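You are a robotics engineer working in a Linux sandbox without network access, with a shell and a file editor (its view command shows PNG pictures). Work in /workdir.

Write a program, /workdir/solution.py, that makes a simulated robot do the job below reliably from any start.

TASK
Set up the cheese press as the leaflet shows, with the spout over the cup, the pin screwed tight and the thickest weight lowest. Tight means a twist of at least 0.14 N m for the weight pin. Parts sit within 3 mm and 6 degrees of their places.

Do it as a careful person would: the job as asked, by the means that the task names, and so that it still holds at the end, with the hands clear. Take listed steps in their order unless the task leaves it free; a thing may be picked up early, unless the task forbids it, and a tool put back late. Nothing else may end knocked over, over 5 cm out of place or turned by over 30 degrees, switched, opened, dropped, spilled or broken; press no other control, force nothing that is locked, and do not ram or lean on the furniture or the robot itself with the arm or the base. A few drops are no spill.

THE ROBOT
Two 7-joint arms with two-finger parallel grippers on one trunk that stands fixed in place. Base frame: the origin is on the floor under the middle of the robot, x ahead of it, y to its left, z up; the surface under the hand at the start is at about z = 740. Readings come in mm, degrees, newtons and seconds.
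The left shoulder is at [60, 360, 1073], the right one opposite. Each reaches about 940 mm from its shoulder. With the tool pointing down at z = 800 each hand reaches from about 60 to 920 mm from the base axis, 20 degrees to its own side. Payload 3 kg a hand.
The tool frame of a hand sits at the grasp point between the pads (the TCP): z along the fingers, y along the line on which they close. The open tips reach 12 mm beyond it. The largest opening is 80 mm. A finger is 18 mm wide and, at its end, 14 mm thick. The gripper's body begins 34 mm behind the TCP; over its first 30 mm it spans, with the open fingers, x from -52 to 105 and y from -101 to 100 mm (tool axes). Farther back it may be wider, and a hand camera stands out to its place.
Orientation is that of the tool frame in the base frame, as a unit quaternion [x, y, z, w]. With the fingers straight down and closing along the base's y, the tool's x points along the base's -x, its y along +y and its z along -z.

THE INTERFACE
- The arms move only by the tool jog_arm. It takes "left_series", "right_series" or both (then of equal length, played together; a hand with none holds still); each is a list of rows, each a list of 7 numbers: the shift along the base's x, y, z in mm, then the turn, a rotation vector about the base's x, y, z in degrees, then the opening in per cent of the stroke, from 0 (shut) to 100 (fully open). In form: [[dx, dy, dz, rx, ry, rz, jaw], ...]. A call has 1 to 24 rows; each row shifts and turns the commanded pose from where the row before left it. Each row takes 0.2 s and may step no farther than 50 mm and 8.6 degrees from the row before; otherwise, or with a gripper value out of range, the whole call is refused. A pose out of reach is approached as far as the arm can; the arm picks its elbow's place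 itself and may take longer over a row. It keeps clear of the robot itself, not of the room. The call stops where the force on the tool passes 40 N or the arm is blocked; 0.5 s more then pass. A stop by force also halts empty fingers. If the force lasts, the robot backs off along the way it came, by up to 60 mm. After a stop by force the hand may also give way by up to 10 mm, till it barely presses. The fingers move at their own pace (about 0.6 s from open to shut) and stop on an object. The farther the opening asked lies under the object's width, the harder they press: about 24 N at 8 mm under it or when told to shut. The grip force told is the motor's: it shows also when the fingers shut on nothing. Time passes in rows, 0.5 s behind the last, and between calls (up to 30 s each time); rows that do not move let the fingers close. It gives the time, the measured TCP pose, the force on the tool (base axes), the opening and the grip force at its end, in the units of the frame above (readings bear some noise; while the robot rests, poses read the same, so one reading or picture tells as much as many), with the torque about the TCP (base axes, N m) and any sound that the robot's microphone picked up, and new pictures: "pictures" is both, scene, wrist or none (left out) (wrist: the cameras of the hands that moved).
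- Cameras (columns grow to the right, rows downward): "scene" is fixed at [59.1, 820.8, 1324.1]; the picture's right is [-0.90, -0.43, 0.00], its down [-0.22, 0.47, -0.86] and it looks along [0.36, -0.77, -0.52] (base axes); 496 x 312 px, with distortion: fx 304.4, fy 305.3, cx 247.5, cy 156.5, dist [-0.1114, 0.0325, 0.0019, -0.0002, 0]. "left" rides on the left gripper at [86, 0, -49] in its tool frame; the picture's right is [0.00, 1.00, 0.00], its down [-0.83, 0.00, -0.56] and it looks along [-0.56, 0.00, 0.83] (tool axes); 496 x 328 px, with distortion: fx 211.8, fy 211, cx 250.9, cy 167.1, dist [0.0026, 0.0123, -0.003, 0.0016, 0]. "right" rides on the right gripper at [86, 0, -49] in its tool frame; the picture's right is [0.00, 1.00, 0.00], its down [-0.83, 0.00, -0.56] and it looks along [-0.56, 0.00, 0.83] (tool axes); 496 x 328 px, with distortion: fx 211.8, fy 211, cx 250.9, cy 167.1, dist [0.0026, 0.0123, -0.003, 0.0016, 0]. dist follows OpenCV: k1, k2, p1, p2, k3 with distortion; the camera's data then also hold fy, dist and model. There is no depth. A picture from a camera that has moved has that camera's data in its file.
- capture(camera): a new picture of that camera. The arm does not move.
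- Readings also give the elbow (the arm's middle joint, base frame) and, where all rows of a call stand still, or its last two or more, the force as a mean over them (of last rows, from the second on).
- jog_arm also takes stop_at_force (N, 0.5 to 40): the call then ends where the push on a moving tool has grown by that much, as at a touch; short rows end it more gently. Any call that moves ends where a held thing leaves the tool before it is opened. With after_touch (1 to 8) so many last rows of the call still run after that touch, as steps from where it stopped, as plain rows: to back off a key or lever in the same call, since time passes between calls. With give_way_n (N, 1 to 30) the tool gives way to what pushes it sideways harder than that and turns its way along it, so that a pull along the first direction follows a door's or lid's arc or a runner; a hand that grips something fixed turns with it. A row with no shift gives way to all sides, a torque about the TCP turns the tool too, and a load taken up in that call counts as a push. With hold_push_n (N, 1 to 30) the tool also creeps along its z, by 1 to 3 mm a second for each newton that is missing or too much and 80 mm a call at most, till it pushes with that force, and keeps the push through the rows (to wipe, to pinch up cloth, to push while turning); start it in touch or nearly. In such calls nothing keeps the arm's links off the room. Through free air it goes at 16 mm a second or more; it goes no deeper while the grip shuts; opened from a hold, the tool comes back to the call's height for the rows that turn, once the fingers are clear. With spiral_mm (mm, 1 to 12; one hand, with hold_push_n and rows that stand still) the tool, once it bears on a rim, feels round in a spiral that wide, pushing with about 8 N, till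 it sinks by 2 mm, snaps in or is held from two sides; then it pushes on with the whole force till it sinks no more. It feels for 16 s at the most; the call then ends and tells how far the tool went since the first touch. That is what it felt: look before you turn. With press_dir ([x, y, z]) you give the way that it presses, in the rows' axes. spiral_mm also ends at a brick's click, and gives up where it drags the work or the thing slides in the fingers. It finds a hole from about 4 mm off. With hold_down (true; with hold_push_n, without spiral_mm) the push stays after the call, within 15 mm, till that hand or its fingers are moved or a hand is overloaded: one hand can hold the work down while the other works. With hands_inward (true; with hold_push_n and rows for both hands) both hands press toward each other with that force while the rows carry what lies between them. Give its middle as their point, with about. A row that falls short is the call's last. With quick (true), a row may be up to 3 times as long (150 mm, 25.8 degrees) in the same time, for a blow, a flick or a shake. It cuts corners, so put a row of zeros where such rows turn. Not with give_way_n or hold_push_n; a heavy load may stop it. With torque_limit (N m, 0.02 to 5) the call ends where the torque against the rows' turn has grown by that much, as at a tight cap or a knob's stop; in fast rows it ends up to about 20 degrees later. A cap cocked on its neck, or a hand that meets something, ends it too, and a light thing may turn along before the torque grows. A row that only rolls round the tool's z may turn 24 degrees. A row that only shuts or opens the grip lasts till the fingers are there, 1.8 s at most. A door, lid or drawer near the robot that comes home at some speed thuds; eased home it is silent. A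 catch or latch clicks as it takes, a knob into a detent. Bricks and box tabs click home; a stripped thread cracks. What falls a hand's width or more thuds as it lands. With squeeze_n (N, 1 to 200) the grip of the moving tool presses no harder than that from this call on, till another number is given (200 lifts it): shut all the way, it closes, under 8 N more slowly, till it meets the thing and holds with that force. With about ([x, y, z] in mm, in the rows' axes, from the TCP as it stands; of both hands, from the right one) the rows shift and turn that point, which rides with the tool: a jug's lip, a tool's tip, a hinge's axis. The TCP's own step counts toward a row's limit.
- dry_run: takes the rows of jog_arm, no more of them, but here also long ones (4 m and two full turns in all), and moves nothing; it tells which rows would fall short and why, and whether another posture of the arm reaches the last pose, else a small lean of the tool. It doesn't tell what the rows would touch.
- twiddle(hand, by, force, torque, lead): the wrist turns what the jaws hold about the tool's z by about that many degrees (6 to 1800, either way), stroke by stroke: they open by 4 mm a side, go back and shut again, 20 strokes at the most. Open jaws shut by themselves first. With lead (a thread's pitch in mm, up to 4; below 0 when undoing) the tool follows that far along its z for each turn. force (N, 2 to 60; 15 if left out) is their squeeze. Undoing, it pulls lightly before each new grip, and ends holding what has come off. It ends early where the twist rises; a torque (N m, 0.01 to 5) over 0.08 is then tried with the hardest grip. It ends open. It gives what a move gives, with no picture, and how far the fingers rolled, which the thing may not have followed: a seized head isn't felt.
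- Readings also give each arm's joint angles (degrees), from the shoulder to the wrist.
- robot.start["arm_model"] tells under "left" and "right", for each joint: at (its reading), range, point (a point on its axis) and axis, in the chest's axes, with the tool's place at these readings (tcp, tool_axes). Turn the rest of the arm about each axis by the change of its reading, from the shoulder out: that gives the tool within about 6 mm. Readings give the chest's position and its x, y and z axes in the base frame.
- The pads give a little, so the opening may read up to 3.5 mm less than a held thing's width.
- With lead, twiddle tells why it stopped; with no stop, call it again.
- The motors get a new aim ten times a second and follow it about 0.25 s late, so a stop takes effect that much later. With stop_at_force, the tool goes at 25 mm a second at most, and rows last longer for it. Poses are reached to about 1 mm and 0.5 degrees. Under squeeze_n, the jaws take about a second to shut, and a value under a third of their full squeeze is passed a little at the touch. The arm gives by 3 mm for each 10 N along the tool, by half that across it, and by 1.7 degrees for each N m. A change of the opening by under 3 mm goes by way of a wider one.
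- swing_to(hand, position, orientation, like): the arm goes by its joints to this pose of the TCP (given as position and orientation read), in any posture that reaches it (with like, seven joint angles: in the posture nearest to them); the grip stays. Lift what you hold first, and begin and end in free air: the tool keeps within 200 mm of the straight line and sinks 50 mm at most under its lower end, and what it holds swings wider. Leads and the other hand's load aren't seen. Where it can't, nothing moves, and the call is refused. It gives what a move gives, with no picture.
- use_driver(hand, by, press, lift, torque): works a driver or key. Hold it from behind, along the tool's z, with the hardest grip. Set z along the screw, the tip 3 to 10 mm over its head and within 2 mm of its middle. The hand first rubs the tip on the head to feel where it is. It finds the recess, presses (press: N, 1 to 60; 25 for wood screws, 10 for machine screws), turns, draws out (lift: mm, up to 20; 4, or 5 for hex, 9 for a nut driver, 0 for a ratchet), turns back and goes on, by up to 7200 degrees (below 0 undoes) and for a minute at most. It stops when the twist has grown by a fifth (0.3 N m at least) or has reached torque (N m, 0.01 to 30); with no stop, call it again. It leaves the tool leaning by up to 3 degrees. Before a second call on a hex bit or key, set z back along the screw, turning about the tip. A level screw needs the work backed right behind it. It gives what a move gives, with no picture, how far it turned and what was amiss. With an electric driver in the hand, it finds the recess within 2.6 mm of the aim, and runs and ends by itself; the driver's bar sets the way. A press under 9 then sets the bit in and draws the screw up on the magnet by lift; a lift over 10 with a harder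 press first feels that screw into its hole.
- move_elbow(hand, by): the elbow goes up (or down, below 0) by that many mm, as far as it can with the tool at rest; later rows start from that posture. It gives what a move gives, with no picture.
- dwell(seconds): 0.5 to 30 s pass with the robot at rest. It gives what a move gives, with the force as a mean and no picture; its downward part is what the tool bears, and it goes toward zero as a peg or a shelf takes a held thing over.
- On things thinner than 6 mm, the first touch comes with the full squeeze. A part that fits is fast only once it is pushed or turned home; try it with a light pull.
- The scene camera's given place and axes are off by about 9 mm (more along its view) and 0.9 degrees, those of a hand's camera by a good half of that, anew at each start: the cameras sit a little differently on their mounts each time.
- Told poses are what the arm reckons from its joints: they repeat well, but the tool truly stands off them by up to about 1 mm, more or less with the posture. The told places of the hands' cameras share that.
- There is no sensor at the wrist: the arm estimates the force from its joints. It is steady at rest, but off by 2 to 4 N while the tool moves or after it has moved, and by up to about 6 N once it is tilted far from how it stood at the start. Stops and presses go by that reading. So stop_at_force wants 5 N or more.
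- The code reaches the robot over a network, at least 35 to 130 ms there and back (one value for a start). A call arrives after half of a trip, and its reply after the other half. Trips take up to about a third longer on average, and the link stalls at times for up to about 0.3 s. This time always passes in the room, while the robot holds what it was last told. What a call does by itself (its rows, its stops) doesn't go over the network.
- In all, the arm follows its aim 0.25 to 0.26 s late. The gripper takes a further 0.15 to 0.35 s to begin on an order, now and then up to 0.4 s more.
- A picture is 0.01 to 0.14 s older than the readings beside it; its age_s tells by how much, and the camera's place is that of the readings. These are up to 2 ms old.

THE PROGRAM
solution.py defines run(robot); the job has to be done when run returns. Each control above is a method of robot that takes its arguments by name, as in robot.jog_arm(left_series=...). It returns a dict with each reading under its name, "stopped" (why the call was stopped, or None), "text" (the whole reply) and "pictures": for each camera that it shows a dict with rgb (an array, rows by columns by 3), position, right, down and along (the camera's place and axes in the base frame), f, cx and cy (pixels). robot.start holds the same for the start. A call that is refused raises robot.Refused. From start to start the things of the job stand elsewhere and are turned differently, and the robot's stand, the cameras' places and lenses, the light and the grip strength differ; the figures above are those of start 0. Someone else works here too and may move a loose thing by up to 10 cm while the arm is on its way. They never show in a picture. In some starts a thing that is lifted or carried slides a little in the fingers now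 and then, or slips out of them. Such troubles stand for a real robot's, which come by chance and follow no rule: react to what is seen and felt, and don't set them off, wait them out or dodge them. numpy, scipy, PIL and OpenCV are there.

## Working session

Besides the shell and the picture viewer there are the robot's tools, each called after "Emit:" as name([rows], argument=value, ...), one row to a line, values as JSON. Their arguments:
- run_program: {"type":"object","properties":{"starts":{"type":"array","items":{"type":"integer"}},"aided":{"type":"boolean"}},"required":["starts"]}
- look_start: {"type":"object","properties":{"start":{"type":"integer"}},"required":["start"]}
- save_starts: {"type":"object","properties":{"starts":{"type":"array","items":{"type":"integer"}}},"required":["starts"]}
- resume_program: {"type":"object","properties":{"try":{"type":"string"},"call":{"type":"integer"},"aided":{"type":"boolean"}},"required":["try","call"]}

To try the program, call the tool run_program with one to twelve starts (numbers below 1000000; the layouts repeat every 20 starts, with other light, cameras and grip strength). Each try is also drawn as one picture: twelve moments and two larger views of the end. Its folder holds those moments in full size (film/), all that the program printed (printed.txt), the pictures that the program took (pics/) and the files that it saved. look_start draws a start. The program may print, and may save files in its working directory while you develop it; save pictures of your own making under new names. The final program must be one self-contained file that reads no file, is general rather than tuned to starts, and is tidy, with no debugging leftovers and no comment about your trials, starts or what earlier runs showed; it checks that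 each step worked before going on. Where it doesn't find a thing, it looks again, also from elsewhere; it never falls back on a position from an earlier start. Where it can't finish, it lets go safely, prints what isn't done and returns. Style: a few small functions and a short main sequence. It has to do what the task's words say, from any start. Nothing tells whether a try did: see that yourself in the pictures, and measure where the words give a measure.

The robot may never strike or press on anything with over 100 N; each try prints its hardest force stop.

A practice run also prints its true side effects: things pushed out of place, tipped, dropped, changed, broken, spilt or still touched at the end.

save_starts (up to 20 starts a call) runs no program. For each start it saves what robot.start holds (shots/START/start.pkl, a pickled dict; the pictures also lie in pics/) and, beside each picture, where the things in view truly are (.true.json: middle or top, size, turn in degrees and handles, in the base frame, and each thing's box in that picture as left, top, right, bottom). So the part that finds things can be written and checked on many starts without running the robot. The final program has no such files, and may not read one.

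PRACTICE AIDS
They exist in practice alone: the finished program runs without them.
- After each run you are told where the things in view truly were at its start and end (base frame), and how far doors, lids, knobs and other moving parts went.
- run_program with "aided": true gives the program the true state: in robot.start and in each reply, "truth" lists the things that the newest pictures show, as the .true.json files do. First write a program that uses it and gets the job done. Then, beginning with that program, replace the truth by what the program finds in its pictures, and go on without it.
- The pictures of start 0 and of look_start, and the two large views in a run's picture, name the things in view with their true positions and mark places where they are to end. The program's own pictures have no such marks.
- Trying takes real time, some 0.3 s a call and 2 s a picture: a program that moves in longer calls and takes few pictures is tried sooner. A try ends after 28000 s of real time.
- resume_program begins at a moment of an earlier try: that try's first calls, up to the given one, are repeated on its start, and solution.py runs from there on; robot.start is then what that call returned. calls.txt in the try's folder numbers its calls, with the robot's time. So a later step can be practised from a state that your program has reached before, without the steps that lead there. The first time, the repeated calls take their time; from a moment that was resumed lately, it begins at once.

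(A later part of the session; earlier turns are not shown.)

```bash
cd /workdir; ls; cat dev/build.sh; wc -l src/*.py dev/*.py; cat src/a_geometry.py src/b_parts.py
```

```text
__pycache__
dev
pics
runs
shots
solution.py
src
start0
survey.py
survey.txt
survey2.py
#!/bin/sh
# usage: build.sh [extra files]
cd /workdir && cat src/[a-z]_*.py "$@" > solution.py && python3 -m py_compile solution.py && wc -l solution.py
  156 src/a_geometry.py
  104 src/b_parts.py
  211 src/c_vision.py
  127 src/d_arm.py
  129 src/e_plan.py
  133 src/f_bench.py
   28 dev/base0.py
   38 dev/base1.py
   17 dev/collect.py
   36 dev/lib.py
   21 dev/m1.py
   25 dev/m2.py
   38 dev/m3.py
   62 dev/meas.py
  130 dev/old_arm.py
   18 dev/sheet.py
   12 dev/t1.py
   34 dev/t2.py
   12 dev/t3.py
    9 dev/t4.py
   24 dev/t5.py
   11 dev/t_ik.py
   13 dev/t_plan.py
   20 dev/truthkit.py
 1408 total
"""Sets up the cheese press in the order of its leaflet.

Lengths are in mm and angles in degrees; a pose is a 4 x 4 matrix. The wrist cameras find the
parts by matching their shapes to edges. Grips and paths are chosen against the same shapes.
"""
import functools

import cv2
import numpy as np
from scipy.spatial.transform import Rotation

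DOWN = np.diag([-1., 1., -1., 1.])      # the tool with its fingers straight down
TABLE = 740.
AREA = (190, 1000, -760, 700)           # where on the table things may stand


class Trouble(Exception):
    """A step went wrong."""


# ---------------------------------------------------------------- geometry

def shift(x=0., y=0., z=0.):
    pose = np.eye(4)
    pose[:3, 3] = x, y, z
    return pose


def turn(x=0., y=0., z=0.):
    pose = np.eye(4)
    pose[:3, :3] = Rotation.from_rotvec([x, y, z], degrees=True).as_matrix()
    return pose


def nudge(step):
    """The pose for three shifts and a rotation vector."""
    return shift(*step[:3]) @ turn(*step[3:])


def rotvec(pose):
    return Rotation.from_matrix(pose[..., :3, :3]).as_rotvec(degrees=True)


inverse = np.linalg.inv


def length(vectors):
    return np.linalg.norm(vectors, axis=-1)


def unit(vectors):
    return vectors / (length(vectors)[..., None] + 1e-9)


def moved(pose, points):
    """Points (..., n, 3) carried by poses (..., 4, 4)."""
    return points @ np.swapaxes(pose[..., :3, :3], -1, -2) + pose[..., None, :3, 3]


def apart(pose, other):
    return length((pose - other)[..., :3, 3])


def wrapped(angle, period=360.):
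    return (angle + period / 2) % period - period / 2


def heading(pose):
    """The turn about the vertical, told by the pose's y axis."""
    return np.degrees(np.arctan2(-pose[..., 0, 1], pose[..., 1, 1]))


def tilt(pose):
    return np.degrees(np.arccos(np.clip(pose[..., 2, 2], -1, 1)))


def levelled(pose):
    return shift(*pose[:3, 3]) @ turn(z=heading(pose))


def revolved(*profile, x=0., y=0.):
    """The faces swept by a line of (radius, height) points, given from the foot up the outside."""
    radius, z = np.array(profile, float).T[:, :, None]
    angles = np.linspace(0, 2 * np.pi, 4 * int(4.5 + radius.max() / 8) + 1)
    grid = np.stack([x + radius * np.cos(angles), y + radius * np.sin(angles), z + 0 * angles], -1)
    return np.stack([grid[:-1, :-1], grid[:-1, 1:], grid[1:, 1:], grid[1:, :-1]], 2).reshape(-1, 4, 3)


def solid(low, high):
    """The faces between a bottom and a top, each of four corners counterclockwise."""
    sides = [[low[i - 1], low[i], high[i], high[i - 1]] for i in range(4)]
    return np.array([low[::-1], high, *sides], float)


def rectangle(x0, x1, y0, y1, z):
    return [(x0, y0, z), (x1, y0, z), (x1, y1, z), (x0, y1, z)]


def block(x0, x1, y0, y1, z0, z1):
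    return solid(rectangle(x0, x1, y0, y1, z0), rectangle(x0, x1, y0, y1, z1))


def copies(faces, *angles):
    return np.vstack([moved(turn(z=angle), faces) for angle in angles])


def thinned(points, step):
    """About one of the points for each cube of that size."""
    return points[np.unique(np.round(points / step), axis=0, return_index=True)[1]]


class Shape:
    """Flat faces, with points all over them and short pieces of their edges."""

    def __init__(self, *solids):
        self.faces = faces = np.vstack(solids)
        self.normals = unit(np.cross(faces[:, 2] - faces[:, 0], faces[:, 3] - faces[:, 1]))
        sides, points = {}, []
        for face, normal in zip(faces, self.normals):
            ends = np.roll(face, -1, 0)
            for a, b in zip(face, ends):
                if length(a - b) > .01:
                    sides.setdefault(tuple(np.round(a + b + .001, 1)), [a, b]).append(normal)
            across, along = (length(ends - face).reshape(2, 2).max(0) / 2.5).astype(int) + 2
            points.append(np.linspace(np.linspace(face[0], face[1], across),
                                      np.linspace(face[3], face[2], across), along).reshape(-1, 3))
        self.skin = np.vstack(points)
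        self.sparse = thinned(self.skin, 5)
        pieces = []
        for a, b, *normals in sides.values():
            count = int(length(b - a) / 4) + 1
            sharp = len(normals) == 1 or normals[0] @ normals[1] < .85
            pieces += [[a + (i + .5) / count * (b - a), (b - a) / count, normals[0], normals[-1], [sharp] * 3]
                       for i in range(count)]
        self.pieces = np.array(pieces)
        self.middle = (self.skin.min(0) + self.skin.max(0)) / 2
        self.radius = length(self.skin - self.middle).max()

    def hides(self, eye, points):
        """Which of the points lie behind the shape, seen from the eye."""
        front = np.einsum('fi,fi->f', self.normals, eye - self.faces[:, 0]) > 0
        corners, normals, rays = self.faces[front] - eye, self.normals[front], points - eye
        hit = rays @ normals.T < np.einsum('fi,fi->f', normals, corners[:, 0]) - .6
        for i in range(4):
            hit &= rays @ np.cross(corners[:, i - 1], corners[:, i]).T <= 1e-6
        return hit.any(1)

    def outline(self, eye):
        """The middles and spans of the edge pieces that show from the eye."""
        middles, spans = self.pieces[:, 0], self.pieces[:, 1]
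        facing = (np.einsum('eki,ei->ek', self.pieces[:, 2:4], eye - middles) > 0).sum(1)
        shown = np.flatnonzero((facing == 1) | (facing == 2) & (self.pieces[:, 4, 0] > 0))
        shown = shown[~self.hides(eye, middles[shown])]
        return middles[shown], spans[shown]


# ---------------------------------------------------------------- the things on the table

SOCKETS = [(x, y) for x in (45, -45) for y in (75, -75)]
CUP_RING = -103.5
BOARD = 8.
PIN_TOP = 58.


class Thing:
    """A thing with its shape (origin in the middle of its foot) and, once it is found, its pose.

    period: the turn about its own axis after which it looks the same, 0 if it is round.
    pinch: the radius and the height at which the fingers take it, its width there and their opening.
    """

    def __init__(self, name, shape, colour='plain', period=0, pinch=None, topples=False):
        self.name, self.shape, self.colour, self.period = name, shape, colour, period
        self.pinch, self.topples = pinch, topples
        self.pose = None


def base():
    shape = Shape(block(-68, 68, -95, 95, 28, 50), block(-65, 65, -92, 92, 0, 28),
                  revolved((65.2, 50), (65.2, 54), (61.3, 54), (61.3, 50)),
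                  *[revolved((11.8, 50.7), (8, 50.7), x=x, y=y) for x, y in SOCKETS],
                  block(-136.5, -68, -33, 33, 0, 3.5),
                  revolved((27, 3.5), (27, 7), (24.4, 7), (24.4, 3.5), x=CUP_RING))
    return Thing('base', shape, 'wood', period=360)


def leaflet():
    return Thing('leaflet', Shape(solid(rectangle(0, 193, -210, 210, 0), rectangle(135, 137, -210, 210, 265))),
                 period=360)


def board():
    return Thing('board', Shape(block(-170, 170, -165, 165, 0, BOARD)), period=360)


def tray():
    shape = Shape(revolved((0, 0), (60, 0), (60, 19.7), (57.8, 19.7), (57.8, 3.5), (0, 3.5)),
                  block(-93, -59, -7.5, 7.5, 3.5, 6), block(-96, -59, 7.5, 9.5, 3.5, 14.5),
                  block(-96, -59, -9.5, -7.5, 3.5, 14.5), copies(block(49, 56, -2, 2, 3.5, 10), 45, 135, 225, 315))
    return Thing('tray', shape, period=360, pinch=(58.8, 17, 2.5, 12))


def plate():
    shape = Shape(block(-64, 64, -95, 95, 0, 14), revolved((12, 14), (12, 33), (3.5, 33), (3.5, 46), (0, 46)),
                  *[revolved((12, 14), (7.3, 13.5), x=x, y=y) for x, y in SOCKETS])
    return Thing('plate', shape, period=180, pinch=(0, 28, 24, 42))


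def round_part(name, colour, profile, pinch, topples=False):
    return Thing(name, Shape(revolved(*profile)), colour, pinch=pinch, topples=topples)


def weight(name, colour, height):
    profile = [(13, 0), (29, 0), (29, height), (13.3, height), (13, 0)]
    return round_part(name + ' weight', colour, profile, (0, height + 2, 58, 80))


class Kit:
    """All the things of the job."""

    def __init__(self):
        self.base, self.leaflet, self.tray, self.plate = base(), leaflet(), tray(), plate()
        self.boards = [board(), board()]
        self.holders = [Thing('holder', Shape(revolved((11, 0), (11, 20), (7.3, 20)))) for _ in SOCKETS]
        self.cup = round_part('cup', 'plain', [(0, 0), (23.8, 0), (26.7, 42), (25.4, 42), (22.4, 1.5), (0, 1.5)],
                              (0, 33, 52, 72), topples=True)
        self.posts = [round_part('post', 'wood', [(0, 0), (6.8, 0), (6.8, 165.5), (4, 172), (0, 172)],
                                 (0, 157, 14, 32), topples=True) for _ in SOCKETS]
        self.mould = round_part('mould', 'plain', [(0, 0), (46, 0), (46, 80), (43.2, 80), (43.2, 54), (0, 54)],
                                (44.6, 73, 4, 20))
        self.follower = round_part('follower', 'green', [(0, 0), (42, 0), (42, 10), (11.5, 10), (11.5, 33), (10.6, 34),
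                                                         (0, 34)], (0, 26, 23, 40))
        self.pusher = round_part('pusher', 'wood', [(0, 0), (23, 0), (23, 38.5), (21.2, 40), (0, 40)],
                                 (0, 32, 46, 64), topples=True)
        self.pin = round_part('pin', 'plain', [(0, 0), (12, 0), (12, 52), (9.2, PIN_TOP), (0, PIN_TOP)],
                              (0, 42, 24, 42), topples=True)
        self.weights = [weight('thick', 'red', 30), weight('medium', 'blue', 18), weight('thin', 'yellow', 12)]
        self.things = [self.base, self.leaflet, *self.boards, self.plate, self.mould, self.tray, self.follower,
                       *self.weights, *self.posts, *self.holders, self.pusher, self.cup, self.pin]

    def known(self, *but):
        return [thing for thing in self.things if thing.pose is not None and thing not in but]


def fingers(gap):
    """The faces of both fingers in the tool frame."""
    inner = gap / 2
    shank = solid(rectangle(-10, 10, inner + 10, inner + 28, -34), rectangle(-9, 9, inner + 1, inner + 17, -9))
    return copies(np.vstack([block(-9, 9, inner, inner + 14, -9, 12), shank]), 0, 180)


def hand_points():
    """Points on the hand behind the fingers: body, side block, camera, its stalk, the wrist and its lug."""
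    shape = Shape(block(-22, 22, -102, 102, -64, -34), block(-30, 30, -103, 103, -110, -64),
                  block(-52, -22, -16, 16, -83, -45), block(78, 111, -14, 14, -84, -50),
                  block(30, 80, -5, 5, -100, -72), revolved((44, -160), (44, -110)),
                  block(-38, 38, -90, -20, -150, -110))
    return np.vstack([thinned(shape.skin, 9), shape.pieces[:, 0]])
```

```bash
cd /workdir; cat src/c_vision.py src/d_arm.py
```

```text
# ---------------------------------------------------------------- seeing

TRUST = 3
HUES = {'red': (-18, 12), 'wood': (17, 41), 'yellow': (41, 64), 'green': (95, 170), 'blue': (200, 240)}


class View:
    """A picture of a wrist camera, straightened, with its gradients and colours."""

    def __init__(self, arm, picture):
        self.arm = arm
        self.told = shift(*picture['position'])
        self.told[:3, :3] = np.transpose([picture['right'], picture['down'], picture['along']])
        self.lens = np.array([[picture['f'], 0, picture['cx']], [0, picture['fy'], picture['cy']], [0, 0, 1]])
        self.size = picture['rgb'].shape[1::-1]
        maps = cv2.initUndistortRectifyMap(self.lens, np.array(picture['dist']), None, self.lens, self.size, cv2.CV_32FC1)
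        self.image = cv2.remap(picture['rgb'].astype('f4'), *maps, cv2.INTER_CUBIC, borderMode=cv2.BORDER_REPLICATE)
        smooth = cv2.GaussianBlur(self.image, (0, 0), .6)
        self.du, self.dv = cv2.Scharr(smooth, -1, 1, 0, scale=1 / 32), cv2.Scharr(smooth, -1, 0, 1, scale=1 / 32)
        self.grain = np.percentile(np.sqrt((self.du ** 2 + self.dv ** 2).sum(2)), 35) + .2
        self.open = np.pad(np.ones((self.size[1] - 6, self.size[0] - 6), 'u1'), 3)
        for face in self.project(fingers(arm.gap), arm.pose):
            cv2.fillConvexPoly(self.open, np.round(face).astype('i4'), 0)
        self.open = cv2.erode(self.open, np.ones((7, 7)))

    @property
    def pose(self):
        return self.told @ self.arm.mount

    def project(self, points, pose=np.eye(4)):
        """The pixels of points that are given in the frame of that pose."""
        local = moved(inverse(self.pose) @ pose, points) @ self.lens.T
        return local[..., :2] / np.maximum(local[..., 2:], 1)

    def cells(self, pixels):
        """Row and column for each pixel; those outside the picture land on its border."""
        index = np.clip(pixels + .5, 0, np.array(self.size) - 1).astype('i4')
        return index[..., 1], index[..., 0]

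    def coloured(self, colour):
        """Where the picture has this colour."""
        grey = np.median(self.image / (self.image.mean(2, keepdims=True) + 1), (0, 1))
        hue, saturation, _ = cv2.split(cv2.cvtColor(cv2.blur(self.image, (3, 3)) / grey.astype('f4'), cv2.COLOR_RGB2HSV))
        if colour == 'plain':
            return saturation < .3
        low, high = HUES[colour]
        return (saturation > .22) & ((hue - low) % 360 < high - low)

    def edge_field(self, blur):
        """The way that edges run near each pixel, as a complex number of twice their angle."""
        squares = ((self.dv - 1j * self.du) ** 2).sum(2)
        squares /= np.abs(squares) + (3 * self.grain) ** 2
        real, imaginary, weight = (cv2.GaussianBlur(part, (0, 0), blur) for part in (squares.real, squares.imag, np.abs(squares)))
        return (real + 1j * imaginary) / (weight + .3 / blur)

    def outline(self, thing, pose, others=()):
        """The edge pieces of a thing that this picture should show."""
        eye = self.pose[None, :3, 3]
        middles, spans = thing.shape.outline(moved(inverse(pose), eye)[0])
        shown = self.open[self.cells(self.project(middles, pose))] > 0
        for other in others:
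            back = inverse(other.pose)
            shown[shown] = ~other.shape.hides(moved(back, eye)[0], moved(back @ pose, middles[shown]))
        return middles[shown], spans[shown]

    def edges_near(self, middles, spans, pose, reach):
        """For edge pieces: the nearest edges in the picture, their normals, their length, and whether there are any."""
        pixels = self.project(middles, pose)
        along = self.project(middles + spans, pose) - pixels
        normal = unit(along)[:, ::-1] * [1, -1]
        offsets = np.arange(-reach - .5, reach + .51, .5)
        spots = pixels[:, None] + offsets[:, None] * normal[:, None]
        du, dv = (sum(cv2.remap(part, (spots + side * unit(along)[:, None]).astype('f4'), None, cv2.INTER_CUBIC)
                      for side in (-1.2, 0, 1.2)) / 3 for part in (self.du, self.dv))
        u, v = normal.T[:, :, None, None]
        across, lengthwise = length(u * du + v * dv), length(v * du - u * dv)
        before, here, after = across[:, :-2], across[:, 1:-1], across[:, 2:]
        peaks = (here >= before) & (here > after) & (here > 1.8 * self.grain) & (here > 1.7 * lengthwise[:, 1:-1])
        worth = peaks * np.sqrt(here) * np.exp(-(offsets[1:-1] / reach) ** 2)
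        exact = offsets[1:-1] + .25 * np.clip((after - before) / (2 * here - before - after + 1e-6), -1, 1)
        offset = (worth * exact).sum(1) / (worth.sum(1) + 1e-9)
        return pixels + offset[:, None] * normal, normal, length(along), peaks.any(1)


def fit(thing, pose, views, slack, others=(), pivot=None, reaches=(8, 6, 4, 3, 2, 1.5, 1.5, 1.5), calibrate=False):
    """Moves the pose (and, to calibrate, the camera on its mount) till the outline lies on the pictures' edges.

    slack says how far the pose may be off, along and about the pivot's axes.
    """
    arm, mount = views[0].arm, views[0].arm.mount
    if pivot is None:
        pivot = shift(*moved(pose, thing.shape.middle[None])[0])
    stiffness = 1 / np.array([*slack, 4, 4, 4, .5, .5, .5][:12 if calibrate else 6]) ** 2
    state = np.zeros(len(stiffness))

    def posed(state):
        if calibrate:
            arm.mount = mount @ nudge(state[6:])
        return pivot @ nudge(state[:6]) @ inverse(pivot) @ pose

    def misses(state):
        trial = posed(state)
        return np.concatenate([((view.project(middles, trial) - pixels) * normals).sum(1)
                               for view, middles, pixels, normals, *_ in found])

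    for number, reach in enumerate(reaches):
        now = posed(state)
        if number % 3 == 0:
            outlines = [(view, *view.outline(thing, now, others)) for view in views]
        found = [(view, middles, *view.edges_near(middles, spans, now, reach))
                 for view, middles, spans in outlines if len(middles)]
        if not found:
            break
        weights = np.concatenate([sizes * there / np.sqrt(sizes.sum()) for *_, sizes, there in found]) * TRUST
        miss = misses(state)
        slopes = np.stack([misses(state + .01 * step) - miss for step in np.eye(len(state))], 1) / .01
        change = np.zeros(len(state))
        for scale in reach / np.array([.7, 1, 1.5, 2]):
            weighed = slopes.T * weights / (1 + ((miss + slopes @ change) / scale) ** 2) ** 2
            change = -np.linalg.solve(weighed @ slopes + np.diag(stiffness), weighed @ miss + stiffness * state)
        state += change
    return posed(state)


def agreement(thing, pose, views, others=()):
    """The share of the outline that lies on edges in the pictures, and the outline's length in pixels."""
    matched, total = 0., 0.
    for view in views:
        middles, spans = view.outline(thing, pose, others)
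        if len(middles):
            *_, sizes, there = view.edges_near(middles, spans, pose, 1)
            matched, total = matched + sizes @ there, total + sizes.sum()
    return matched / (total + 20), total


def settle(thing, pose, views, others, slack=6):
    """Fits a thing that rests on something. A lean of a few degrees is taken only on good evidence."""
    pose = fit(thing, pose, views, [slack, slack, slack / 2, 6, 6, 6], others)
    if tilt(pose) < 4:
        pose = fit(thing, levelled(pose), views, [3, 3, 1.5, .4, .4, 3], others, reaches=(3, 2, 1.5))
    return pose


@functools.cache
def template(shape, direction):
    """A few edge pieces and face points of a shape as they show from afar in one direction."""
    toward = unit(np.array(direction))
    eye = shape.middle + 400 * toward
    middles, spans = shape.outline(eye)
    reached = np.cumsum(length(np.cross(spans, toward)))
    chosen = np.searchsorted(reached, (np.arange(36) + .5) / 36 * reached[-1])
    points = np.random.default_rng(0).permutation(shape.sparse)[:150]
    return np.stack([middles[chosen], spans[chosen], np.resize(points[~shape.hides(eye, points)], (36, 3))])


def likeness(thing, attitude, places, view, field, colour):
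    """For a thing in one attitude at many places: how much of it is in view, and how well edges and colour match."""
    camera = inverse(view.pose)
    towards = np.round(2.6 * unit((view.pose[:3, 3] - places) @ attitude[:3, :3]))
    _, first, which = np.unique(towards @ [64, 8, 1], return_index=True, return_inverse=True)
    patterns = np.array([template(thing.shape, tuple(towards[i])) for i in first])
    middles, spans, points = (patterns @ (view.lens @ (camera @ attitude)[:3, :3]).T).astype('f4').swapaxes(0, 1)
    origins = (moved(camera, places) @ view.lens.T).astype('f4')[:, None]
    middles, spans, points = middles[which] + origins, spans[which], points[which, :12] + origins
    pixels = middles[..., :2] / np.maximum(middles[..., 2:], 1)
    along = np.ascontiguousarray(spans[..., :2] - pixels * spans[..., 2:]).view('c8')[..., 0]
    cells = view.cells(pixels)
    shown = view.open[cells]
    match = (field[cells] * along.conj() / (along + 1e-9)).real * shown
    cells = view.cells(points[..., :2] / np.maximum(points[..., 2:], 1))
    return shown.mean(1), match.mean(1), view.open[cells].mean(1), (colour[cells] * view.open[cells]).mean(1)


def attitudes(thing, step, lying):
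    """The ways in which a thing may rest on a flat surface."""
    spins = np.arange(0, 360, np.degrees(step / thing.shape.radius))
    if lying:
        side = shift(z=thing.shape.skin[:, 0].max()) @ turn(y=90) @ shift(*-thing.shape.middle)
        return [turn(z=spin) @ side for spin in spins[spins < 180]]
    if not thing.pinch and thing.name != 'base':
        return [turn(z=spin) for spin in spins if abs(wrapped(spin)) < 25]
    return [turn(z=spin) for spin in spins if spin <= thing.period]


def guesses(thing, views, free_places, lying):
    """The likeliest poses of a thing, each with its score, from a grid over the free places."""
    step = np.clip(np.ptp(thing.shape.skin[:, :2], axis=0).min() / 8, 6, 20)
    places = free_places(step)
    choices = attitudes(thing, step, lying)
    sums = np.zeros((4, len(choices), len(places)), 'f4')
    for view in views:
        field, colour = view.edge_field(step / 4), view.coloured(thing.colour)
        near = cv2.dilate(view.open * colour, np.ones((2 * int(step),) * 2))
        there = view.cells(view.project(places + [0, 0, thing.shape.middle[2]]))
        inside, hopeful = view.open[there] > 0, near[there] > 0
        if thing.shape.radius > 150:
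            inside = hopeful = np.ones(len(places), bool)
        sums[::2, :, inside & ~hopeful] += 1
        for number, attitude in enumerate(choices):
            if hopeful.any():
                sums[:, number, hopeful] += likeness(thing, attitude, places[hopeful] + attitude[:3, 3], view, field, colour)
    scores = sums[1] / (sums[0] + .7) * sums[3] / (sums[2] + .1)
    found = []
    for _ in range(5):
        number, place = np.unravel_index(scores.argmax(), scores.shape)
        found.append((shift(*places[place]) @ choices[number], scores[number, place]))
        alike = np.array([length(rotvec(choice @ choices[number].T)) < 25 for choice in choices])
        scores[np.ix_(alike, length(places - places[place]) < 2.5 * step)] = -1
    return found


# ---------------------------------------------------------------- the arms

HAND = hand_points()
WRIST = np.array([(x, y, -np.sqrt(52 ** 2 - x * x) if x < 15 else .35 * x - 55)
                  for x in range(-50, 200, 10) for y in range(-120, 121, 10)])


class Arm:
    """One arm: its readings, its reach, its moves and its camera."""

    def __init__(self, robot, side):
        self.robot, self.side = robot, side
        self.sign = 1 if side == 'left' else -1
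        model = robot.start['arm_model'][side]
        chest = np.array(robot.start['chest position'])
        self.home, self.limits = np.array(model['at']), np.array(model['range'])
        self.pivots, self.axes = np.array(model['point']) + chest, unit(np.array(model['axis']))
        self.home_tool = shift(*(model['tcp'] + chest))
        self.home_tool[:3, :3] = Rotation.from_matrix(np.transpose(model['tool_axes'])).as_matrix()
        self.shoulder = self.pivots[0]
        self.mount = np.eye(4)          # the camera's true place on its mount
        self.opening = 80.
        self.load = None                # the thing held
        self.grasp = None               # its pose in the tool frame
        self.read(robot.start)

    def read(self, reply):
        self.pose = shift(*reply[self.side + '_position'])
        self.pose[:3, :3] = Rotation.from_quat(reply[self.side + '_orientation']).as_matrix()
        self.gap = reply[self.side + '_finger_gap']
        if self.load:
            self.load.pose = self.pose @ self.grasp
        return reply

    def chain(self, joints):
        """The joints' places and axes and the tool's poses for rows of joint angles."""
        pose = np.tile(np.eye(4), (len(joints), 1, 1))
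        pivots, axes = [], []
        for pivot, axis, angles in zip(self.pivots, self.axes, (joints - self.home).T):
            pivots.append(moved(pose, pivot[None])[:, 0])
            axes.append(pose[:, :3, :3] @ axis)
            step = np.tile(np.eye(4), (len(joints), 1, 1))
            step[:, :3, :3] = Rotation.from_rotvec(angles[:, None] * axis, degrees=True).as_matrix()
            step[:, :3, 3] = pivot - step[:, :3, :3] @ pivot
            pose = pose @ step
        return np.stack(pivots, 1), np.stack(axes, 1), pose @ self.home_tool

    def bearing(self, poses):
        """The direction and distance from the shoulder, and the tool's roll from that direction."""
        offset = poses[..., :2, 3] - self.shoulder[:2]
        direction = np.degrees(np.arctan2(offset[..., 1], offset[..., 0]))
        return direction, length(offset), wrapped(heading(poses) - direction + 45 * self.sign) - 45 * self.sign

    def reach(self, poses):
        """For tool poses, with the elbow up: the joints' degrees to spare, below 0 if out of reach."""
        direction, _, roll = self.bearing(poses)
        joints = np.tile([0., 25, 0, 105, 0, 55, 0], (len(poses), 1))
        joints[:, 0], joints[:, 6] = -self.sign * direction, self.sign * roll
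        free = [0, 1, 3, 4, 5, 6]
        for _ in range(25):
            pivots, axes, tool = self.chain(joints)
            miss = np.hstack([(poses - tool)[:, :3, 3] / 300, np.radians(rotvec(poses @ inverse(tool)))])
            levers = np.cross(axes, tool[:, None, :3, 3] - pivots) / 300
            slopes = np.concatenate([levers, axes], 2)[:, free]
            step = np.linalg.solve(slopes @ slopes.swapaxes(1, 2) + 1e-3 * np.eye(6), slopes @ miss[..., None])
            joints[:, free] += np.clip(np.degrees(step[..., 0]), -15, 15)
        low = np.maximum(self.limits[:, 0] + 8, [-180, -90, -180, 36, -100, -12, -360])
        high = np.minimum(self.limits[:, 1] - [8, 8, 8, 2, 8, 8, 12], [180, 90, 180, 180, 100, 180, 360])
        return np.where(np.abs(miss).max(1) < .005, np.minimum(joints - low, high - joints).min(1), -1)

    def bulk(self, poses):
        """For tool poses: points on the hand behind the fingers, and under the wrist and the forearm."""
        inward = unit((self.shoulder - poses[:, :3, 3]) * [1, 1, 0])
        across = np.cross([0, 0, 1], inward)
        axis = poses[:, :3, 2]
        wrist = poses[:, :3, 3] - 207 * axis + 88 * unit(np.cross(axis, across))
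        frames = np.stack([inward, across, np.cross(inward, across)], 1)
        return np.hstack([moved(poses, HAND), wrist[:, None] + WRIST @ frames])

    def jog(self, rows, **options):
        """Plays rows of shifts and turns; tells why they were stopped, if they were."""
        rows = [[*map(float, row), self.opening / .8] for row in rows]
        for first in range(0, len(rows), 24):
            reply = self.read(self.robot.jog_arm(**{self.side + '_series': rows[first:first + 24]}, **options))
            if reply['stopped']:
                return reply['stopped']
        return None

    def follow(self, *poses, pace=40., **options):
        """Moves through poses at so many mm a row."""
        rows, last = [], self.pose
        for pose in poses:
            step = np.r_[(pose - last)[:3, 3], rotvec(pose @ inverse(last))]
            count = int(max(length(step[:3]) / pace, length(step[3:]) / 8)) + 1
            rows += [step / count] * count
            last = pose
        return self.jog(rows, **options)

    def set_opening(self, opening):
        self.opening = opening
        self.jog([np.zeros(6)])

    def look(self):
        return View(self, self.robot.capture(camera=self.side)['pictures'][self.side])

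    def route(self, goal, bend=0.):
        """Poses from here to the goal round the shoulder, drawn in toward it by bend on the way."""
        ends = np.array([self.pose, goal])
        direction, distance, roll = self.bearing(ends)
        lean = [turn(z=-heading(end)) @ shift(*-end[:3, 3]) @ end for end in ends]
        change = rotvec(lean[1] @ inverse(lean[0]))
        count = int(max((apart(*ends) + 2 * abs(bend)) / 25, np.ptp(direction + roll) / 6, length(change) / 5)) + 2
        parts = np.linspace(0, 1, count)
        table = np.linspace(*np.transpose([direction, distance, roll, ends[:, 2, 3]]), count)
        return np.array([shift(*self.shoulder[:2], z) @ turn(z=angle) @ shift(radius - bend * np.sin(np.pi * part))
                         @ turn(z=spin) @ turn(*part * change) @ lean[0]
                         for part, (angle, radius, spin, z) in zip(parts, table)])

    def vantage(self, point, roll, z):
        """A tool pose at that height from which the camera sees the point, or None."""
        direction = self.bearing(shift(*point))[0]
        tools = np.array([turn(z=direction - self.sign * roll) @ turn(y=lean) @ DOWN for lean in (15, 30, 0, 45, -15)])
        eyes, sights = tools[:, :3, :3] @ [86, 0, -49], tools[:, :3, :3] @ [-.53, 0, .85]
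        tools[:, :3, 3] = point - eyes + sights * (z + eyes[:, 2:] - point[2]) / sights[:, 2:]
        return next(iter(tools[self.reach(tools) > 8]), None)
```

```bash
cd /workdir; cat src/e_plan.py src/f_bench.py; cat dev/collect.py dev/lib.py dev/truthkit.py
```

```text
# ---------------------------------------------------------------- choosing grips and ways

MARGINS = (2, 4, 6, 9, 13, 20)
CRAMP = np.array([np.inf, 12, 5, 2.5, 1, .4, 0])        # the cost of keeping only so many of the margins
SPINS = np.arange(0, 360, 5)
TURNS = np.array([turn(z=spin) for spin in SPINS])
PITCHES = (0, 10, -10, 20, -20, 30, -30, 42, -42, 65, -65)
LOOK = 85.                                              # how far over its goal the hand takes its first look


class Heights:
    """The height of some things over each square mm of the table, widened by each of the margins."""

    def __init__(self, things):
        top = np.full((1400, 1900), TABLE, 'f4')
        for thing in things:
            points = moved(thing.pose, thing.shape.skin)
            np.maximum.at(top.ravel(), self.cells(points), points[:, 2].astype('f4'))
        self.layers = []
        for width in range(1, MARGINS[-1] + 1):
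            top = cv2.dilate(top, cv2.getStructuringElement(cv2.MORPH_CROSS if width % 3 != 2 else cv2.MORPH_RECT, (3, 3)))
            if width in MARGINS:
                self.layers.append(top.ravel())

    @staticmethod
    def cells(points):
        return np.clip(points[..., :2] + [150.5, 950.5], 0, [1399, 1899]).astype(int) @ [1900, 1]

    def at(self, points, layer=0):
        return self.layers[layer][self.cells(points)]

    def rise(self, points, layers=slice(None)):
        """How far each set of points has to rise to be clear, for each margin."""
        cells = self.cells(points)
        return np.array([(layer[cells] - points[..., 2]).max(-1) for layer in self.layers[layers]])

    def headroom(self, arm, tools, held):
        """How far tool poses have to rise for travel, with the points that are held in the tool frame."""
        points = np.hstack([arm.bulk(tools), moved(tools, held)])
        return np.maximum(self.rise(points, slice(-1, None))[0] + 16, TABLE + 95 - points[..., 2].min(1))


@functools.cache
def finger_points(opening):
    return thinned(Shape(fingers(opening)).skin, 3)


def raised(poses, heights):
    return poses + np.multiply.outer(heights, shift(z=1) - np.eye(4))


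def grips(part, pitches=PITCHES):
    """Tool poses in a part's frame, in families that differ by a turn about its axis, the straightest first."""
    radius, height, width, _ = part.pinch
    for pitch in pitches:
        steep = abs(pitch) > 40
        if part.topples or not steep:
            back = -np.sign(pitch) * max(0, 16.5 - width / 2) * steep
            tips = 12 * np.cos(np.radians(pitch)) + 9 * np.sin(np.radians(abs(pitch)))
            for flip in (0, 180)[:1 + bool(radius)]:
                yield pitch, TURNS @ shift(0, radius, height + tips - 12) @ turn(z=flip) @ shift(back) @ turn(y=-pitch) @ DOWN


def strain(arm, part, pose, tools, heights):
    """How awkward it is to hold a part at a pose with each tool pose: inf if out of reach or blocked."""
    direction, _, roll = arm.bearing(tools)
    cost = (tilt(tools @ DOWN) / 16) ** 2 + (roll / 110) ** 2 + (12 * tools[:, 2, 1]) ** 2 / 4
    cost[(tools[:, 1, 3] * arm.sign < -260) | (tools[:, 2, 2] > -.3)] = np.inf
    spare = arm.reach(tools)
    cost[spare < 0] = np.inf
    live = np.isfinite(cost)
    if live.any():
        tools, tips = tools[live], finger_points(part.pinch[3])
        body = (heights.rise(arm.bulk(tools)) < -2).sum(0)
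        jaws = (heights.rise(moved(tools, tips)) < 1).sum(0)
        held = moved(inverse(tools) @ pose, part.shape.sparse[::3])
        held = np.hstack([held, np.broadcast_to(tips[::5], (len(tools), *tips[::5].shape))])
        spare = np.minimum(spare[live], arm.reach(raised(tools, np.maximum(heights.headroom(arm, tools, held), LOOK))))
        cost[live] += CRAMP[body] + CRAMP[jaws] / 2 + np.where(spare < 0, np.inf, 4 * np.exp(-spare / 8))
    return cost


def clear_of(part, family):
    """Which grips of a family keep the hand off the part itself."""
    rest = Thing(part.name, part.shape)
    rest.pose = shift(500, 0, TABLE + 200)
    tools = rest.pose @ family
    points = moved(tools, np.vstack([HAND, finger_points(part.pinch[3])]))
    return Heights([rest]).rise(points, slice(1))[0] < 1


def best_grip(arms, part, start, goal, heights, pitches=PITCHES):
    """The cost, the arm and the grip that take a part best from one pose to another."""
    paired = (SPINS[:, None] - SPINS) % (part.period or 5) == 0
    best = np.inf, None, None
    for pitch, family in grips(part, pitches):
        if tilt(start) < 45 and (pitch / 16) ** 2 > best[0]:
            break
        for arm in arms:
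            taking = strain(arm, part, start, start @ family, heights) + (arm.sign * start[1, 3] < 0)
            if np.isfinite(taking).any():
                giving = strain(arm, part, goal, goal @ family, heights)
                costs = taking + np.where(paired, giving, np.inf).min(1)
                if costs.min() < best[0]:
                    costs[~clear_of(part, family)] = np.inf
                if costs.min() < best[0]:
                    best = costs.min(), arm, family[costs.argmin()]
    return best


def best_way(arm, goal, heights):
    """Poses that take the hand and its load over the things to the goal."""
    held = finger_points(round(arm.opening if not arm.load else arm.gap))
    if arm.load:
        held = np.vstack([held, moved(arm.grasp, arm.load.shape.sparse)])
    best, way = np.inf, None
    for bend in (0, 60, -60, 130, 220):
        poses = arm.route(goal, bend)
        least = poses[:, 2, 3] + np.maximum(heights.headroom(arm, poses, held), 0)
        steps = np.abs(np.subtract.outer(*[np.arange(len(poses))] * 2))
        poses[:, 2, 3] = (least - 15 * np.maximum(steps - 2, 0)).max(1)
        cost = poses[:, 2, 3].max() + abs(bend) / 2 + 1000 * (arm.reach(poses) < 0).sum()
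        if cost < best:
            best, way = cost, poses
        if best < max(arm.pose[2, 3], goal[2, 3], way[0, 2, 3], way[-1, 2, 3]) + 30:
            break
    return way


# ---------------------------------------------------------------- working at the table

SURVEY = [(330, 470, 0), (340, 170, 25), (720, 170, 0), (760, 480, -30)]       # x, y to the arm's side, roll
HIGH = 1070.            # the hand passes over everything here
FOUND = .42             # the share of an outline that has to lie on edges


class Bench:
    """The robot with what it knows of the table."""

    def __init__(self, robot):
        self.robot, self.kit = robot, Kit()
        self.arms = [Arm(robot, 'right'), Arm(robot, 'left')]
        self.press = [self.kit.base]        # the parts that are in place

    def heights(self, *but):
        return Heights(self.kit.known(*but))

    # -- moving

    def travel(self, arm, goal):
        """Takes the hand over the things to the goal; the other hand makes way first."""
        for other in self.arms:
            if other is not arm and other.sign * other.pose[1, 3] < 480:
                self.go(other, self.parking(other))
        self.go(arm, goal)

    def go(self, arm, goal):
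        way = best_way(arm, goal, self.heights(arm.load))
        self.expect_free(arm, arm.follow(way[0], pace=20) or arm.follow(*way[1:]))
        if apart(way[-1], goal) > 1:
            self.sink(arm, goal)
        self.expect_free(arm, arm.follow(goal))
        if apart(arm.pose, goal) > 6 or length(rotvec(goal @ inverse(arm.pose))) > 4:
            raise Trouble('the arm fell short of its goal')

    def sink(self, arm, goal):
        """Moves through a narrow place, feeling for anything in the way."""
        for part in np.linspace(1, 0, int(apart(arm.pose, goal) / 60) + 2)[1:]:
            stage = raised(goal, part * (arm.pose - goal)[2, 3])
            if arm.follow(stage, pace=5, stop_at_force=7):
                self.expect_free(arm, arm.follow(stage, pace=5, stop_at_force=7))

    def expect_free(self, arm, stopped):
        self.check_load(arm)
        if stopped:
            raise Trouble('the arm was stopped: ' + stopped)

    def check_load(self, arm):
        if arm.load and arm.gap < max(1.2, arm.load.pinch[2] - 6):
            lost, arm.load = arm.load, None
            raise Trouble(f'the {lost.name} slipped out of the fingers')

    def parking(self, arm):
        return shift(400, 540 * arm.sign, 1130) @ DOWN

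    def view_from(self, arm, point, roll, z=HIGH):
        """A picture of the point in a list, which is empty if the hand can't get there."""
        tool = arm.vantage(np.array(point, float), roll, z)
        if tool is None:
            return []
        self.travel(arm, tool)
        return [arm.look()]

    # -- finding

    def free_places(self, thing, step, near=None):
        """Points on the table and the boards where no other part stands."""
        places = np.stack(np.meshgrid(np.arange(*AREA[:2], step), np.arange(*AREA[2:], step), TABLE), -1).reshape(-1, 3)
        if near is not None:
            places = places[length((places - near[:3, 3])[:, :2]) < 260]
        boards = [board for board in self.kit.boards if board.pose is not None]
        if thing in self.kit.boards:
            return places[np.all([length(places - board.pose[:3, 3]) > 280 for board in boards] + [places[:, 0] > 0], 0)]
        free = self.heights(thing, *boards, *self.kit.holders).at(places) <= TABLE
        places[:, 2] = Heights(boards).at(places)
        return places[free]

    def search(self, thing, views, near=None):
        """Finds a thing in pictures; tells how well it shows."""
        others = self.kit.known(thing)
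        places = functools.partial(self.free_places, thing, near=near)
        poses = [guess for lying in (False, True)[:1 + thing.topples] for guess in guesses(thing, views, places, lying)]
        best, thing.pose = FOUND, None
        for pose, likely in poses:
            if likely < .6 * max(score for _, score in poses):
                continue
            ends = [pose, pose @ turn(y=180) @ shift(z=-2 * thing.shape.middle[2])][:1 + (tilt(pose) > 45)]
            for pose in ends:
                pose = settle(thing, pose, views, others, 12)
                share = agreement(thing, pose, views, others)[0]
                if share > best:
                    best, thing.pose = share, pose
        return thing.pose is not None

    def calibrate(self, arm):
        """Learns the camera's place on the hand from pictures of the base, taken from all round."""
        base = self.kit.base
        for _ in range(3):
            centre = base.pose[:3, 3] + [0, 0, 50]
            views = [view for roll in (-75, -10, 50, 110, 165) for view in self.view_from(arm, centre, roll, 1040)]
            arm.mount = np.eye(4)
            pose = fit(base, base.pose, views, [10, 10, 5, .05, .05, 5], reaches=(12, 12, 8, 6, 4, 3, 2, 1.5, 1.5), calibrate=True)
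            if min(agreement(base, pose, [view])[0] for view in views) > .5:
                base.pose = pose
                return views
            arm.mount = np.eye(4)
            self.find_again(base)
        raise Trouble('the cameras could not be calibrated')

    def overview(self, arm):
        return [view for x, y, roll in SURVEY for view in self.view_from(arm, (x, arm.sign * y, TABLE), roll)]

    def survey(self):
        kit = self.kit
        for arm in self.arms:
            arm.follow(raised(arm.pose, max(0, HIGH - arm.pose[2, 3])))
        views = [view for arm in self.arms[::-1] for view in self.overview(arm)]
        if not self.search(kit.base, views):
            self.find_again(kit.base)
        views += [view for arm in self.arms[::-1] for view in self.calibrate(arm)]
        for thing in kit.things[1:]:
            if thing not in kit.holders:
                self.search(thing, views)
        for holder, post in zip(kit.holders, kit.posts):
            if post.pose is not None and tilt(post.pose) < 10:
                holder.pose = levelled(post.pose)
        return views

    def find_again(self, thing):
        raise Trouble(f'the {thing.name} was not found')


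import pickle,time
def run(robot):
    b=Bench(robot); shots=[]
    cap=robot.capture
    def look(self):
        r=robot.capture(camera=self.side); shots.append(dict(side=self.side,pose=self.pose,gap=self.gap,pic=r['pictures'][self.side],truth=r.get('truth')))
        return View(self,r['pictures'][self.side])
    Arm.look=look
    t=time.time()
    try:
        for arm in b.arms: arm.follow(raised(arm.pose, max(0, HIGH - arm.pose[2, 3])))
        views=[v for arm in b.arms[::-1] for v in b.overview(arm)]
        print('found',b.search(b.kit.base,views),b.kit.base.pose[:3,3].round(1),len(views),round(time.time()-t))
        for arm in b.arms[::-1]:
            vs=b.calibrate(arm); print(arm.side,len(vs),arm.mount[:3,3].round(1),rotvec(arm.mount).round(2),b.kit.base.pose[:3,3].round(1),round(time.time()-t))
    except Trouble as e: print('trouble',e)
    pickle.dump(shots,open('shots.pkl','wb'))
import pickle,types,time,glob,json,sys,os
src=''.join(open(f).read() for f in sorted(glob.glob('/workdir/src/[a-z]_*.py')) if os.path.basename(f)[0]<=os.environ.get('UPTO','z'))
exec(compile(src,'/tmp/src_all.py','exec')); open('/tmp/src_all.py','w').write(src)
from PIL import Image
np.set_printoptions(precision=2,suppress=True,linewidth=200)
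NOM=None
def nominal():
    s=pickle.load(open('/workdir/shots/0/start.pkl','rb')); p=s['pictures']['right']
    T=shift(*s['right_position']); T[:3,:3]=Rotation.from_quat(s['right_orientation']).as_matrix()
    C=shift(*p['position']); C[:3,:3]=np.transpose([p['right'],p['down'],p['along']]); return inverse(T)@C
NOM=nominal()
class FakeArm:
    def __init__(s,c=np.zeros(6)): s.mount=nudge(c); s.gap=80
def oldview(f,arm,gap=80):
    r=pickle.load(open(f,'rb')); p=list(r['pictures'].values())[0]
    C=shift(*p['position']); C[:3,:3]=np.transpose([p['right'],p['down'],p['along']])
    arm.pose=C@inverse(NOM); arm.gap=gap; v=View(arm,p); v.name=os.path.basename(f); v.truth=r.get('truth'); return v
def overlay(v,items,others=(),sc=2,mask=True,crop=None):
    im=cv2.resize(np.clip(v.image,0,255).astype('u1'),None,fx=sc,fy=sc,interpolation=cv2.INTER_CUBIC)
    if mask:
        m=cv2.resize(v.open,None,fx=sc,fy=sc,interpolation=cv2.INTER_NEAREST); cs,_=cv2.findContours(m,cv2.RETR_LIST,cv2.CHAIN_APPROX_NONE); cv2.drawContours(im,cs,-1,(255,0,255),1)
    U=[]
    for t,pose in items:
        m,s=v.outline(t,pose,[o for o in others if o is not t])
        if not len(m): continue
        ok=v.edges_near(m,s,pose,1)[3]; u=v.project(m,pose); U.append(u)
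        for a,k in zip(u,ok):
            x,y=((a+.5)*sc-.5).round().astype(int); im[y:y+2,x:x+2]=(0,255,0) if k else (255,0,0)
    if crop:
        c=(np.vstack(U).mean(0)*sc).astype(int) if U else np.array([100,100]); im=np.pad(im,((crop,crop),(crop,crop),(0,0)))[c[1]+crop//2:c[1]+crop//2+crop,c[0]+crop//2:c[0]+crop//2+crop]
    im=np.ascontiguousarray(im[::-1,::-1]); cv2.putText(im,getattr(v,'name',''),(3,12),0,.45,(255,255,0)); return im
def sheet(T,cols,name='v'):
    T=list(T)
    while len(T)%cols: T.append(T[0]*0)
    Image.fromarray(np.vstack([np.hstack(T[i:i+cols]) for i in range(0,len(T),cols)])).save(f'/workdir/pics/{name}.png')
def show(p): return f"{p[:3,3]} h{heading(p):.1f} t{tilt(p):.1f}"
NAMES={'base':'press base','tray':'drip tray','mould':'filled cheese mould','follower':'mould follower','pusher':'pusher block','plate':'press plate','pin':'weight pin','cup':'whey cup','post':'guide post','thick weight':'thick weight','medium weight':'medium weight','thin weight':'thin weight','board':'parts board','leaflet':'leaflet'}
def true_pose(thing,t):
    p=shift(*t['centre'])@turn(z=t['yaw']+90)
    if t['tilt']>45: p=p@turn(z=-90)@turn(x=90)
    m=thing.shape.middle.copy()
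    if thing.name=='board': return shift(*t['centre'][:2],740)@turn(z=t['yaw']+90)
    return p@shift(*-m)
def layout(s):
    th={}
    for c in ['scene','left','right']:
        for t in json.load(open(f'/workdir/shots/{s}/pics/000_{c}.true.json'))['things']: th[(t['name'],tuple(t['centre']))]=t
    return list(th.values())
def truth_kit(s,kit):
    th=layout(s)
    for t in kit.things: t.pose=None
    for t in kit.things:
        c=[x for x in th if x['name']==NAMES.get(t.name)]
        if c: t.pose=true_pose(t,c[0]); th.remove(c[0])
    for h,p in zip(kit.holders,kit.posts): h.pose=p.pose.copy()
    return kit
```

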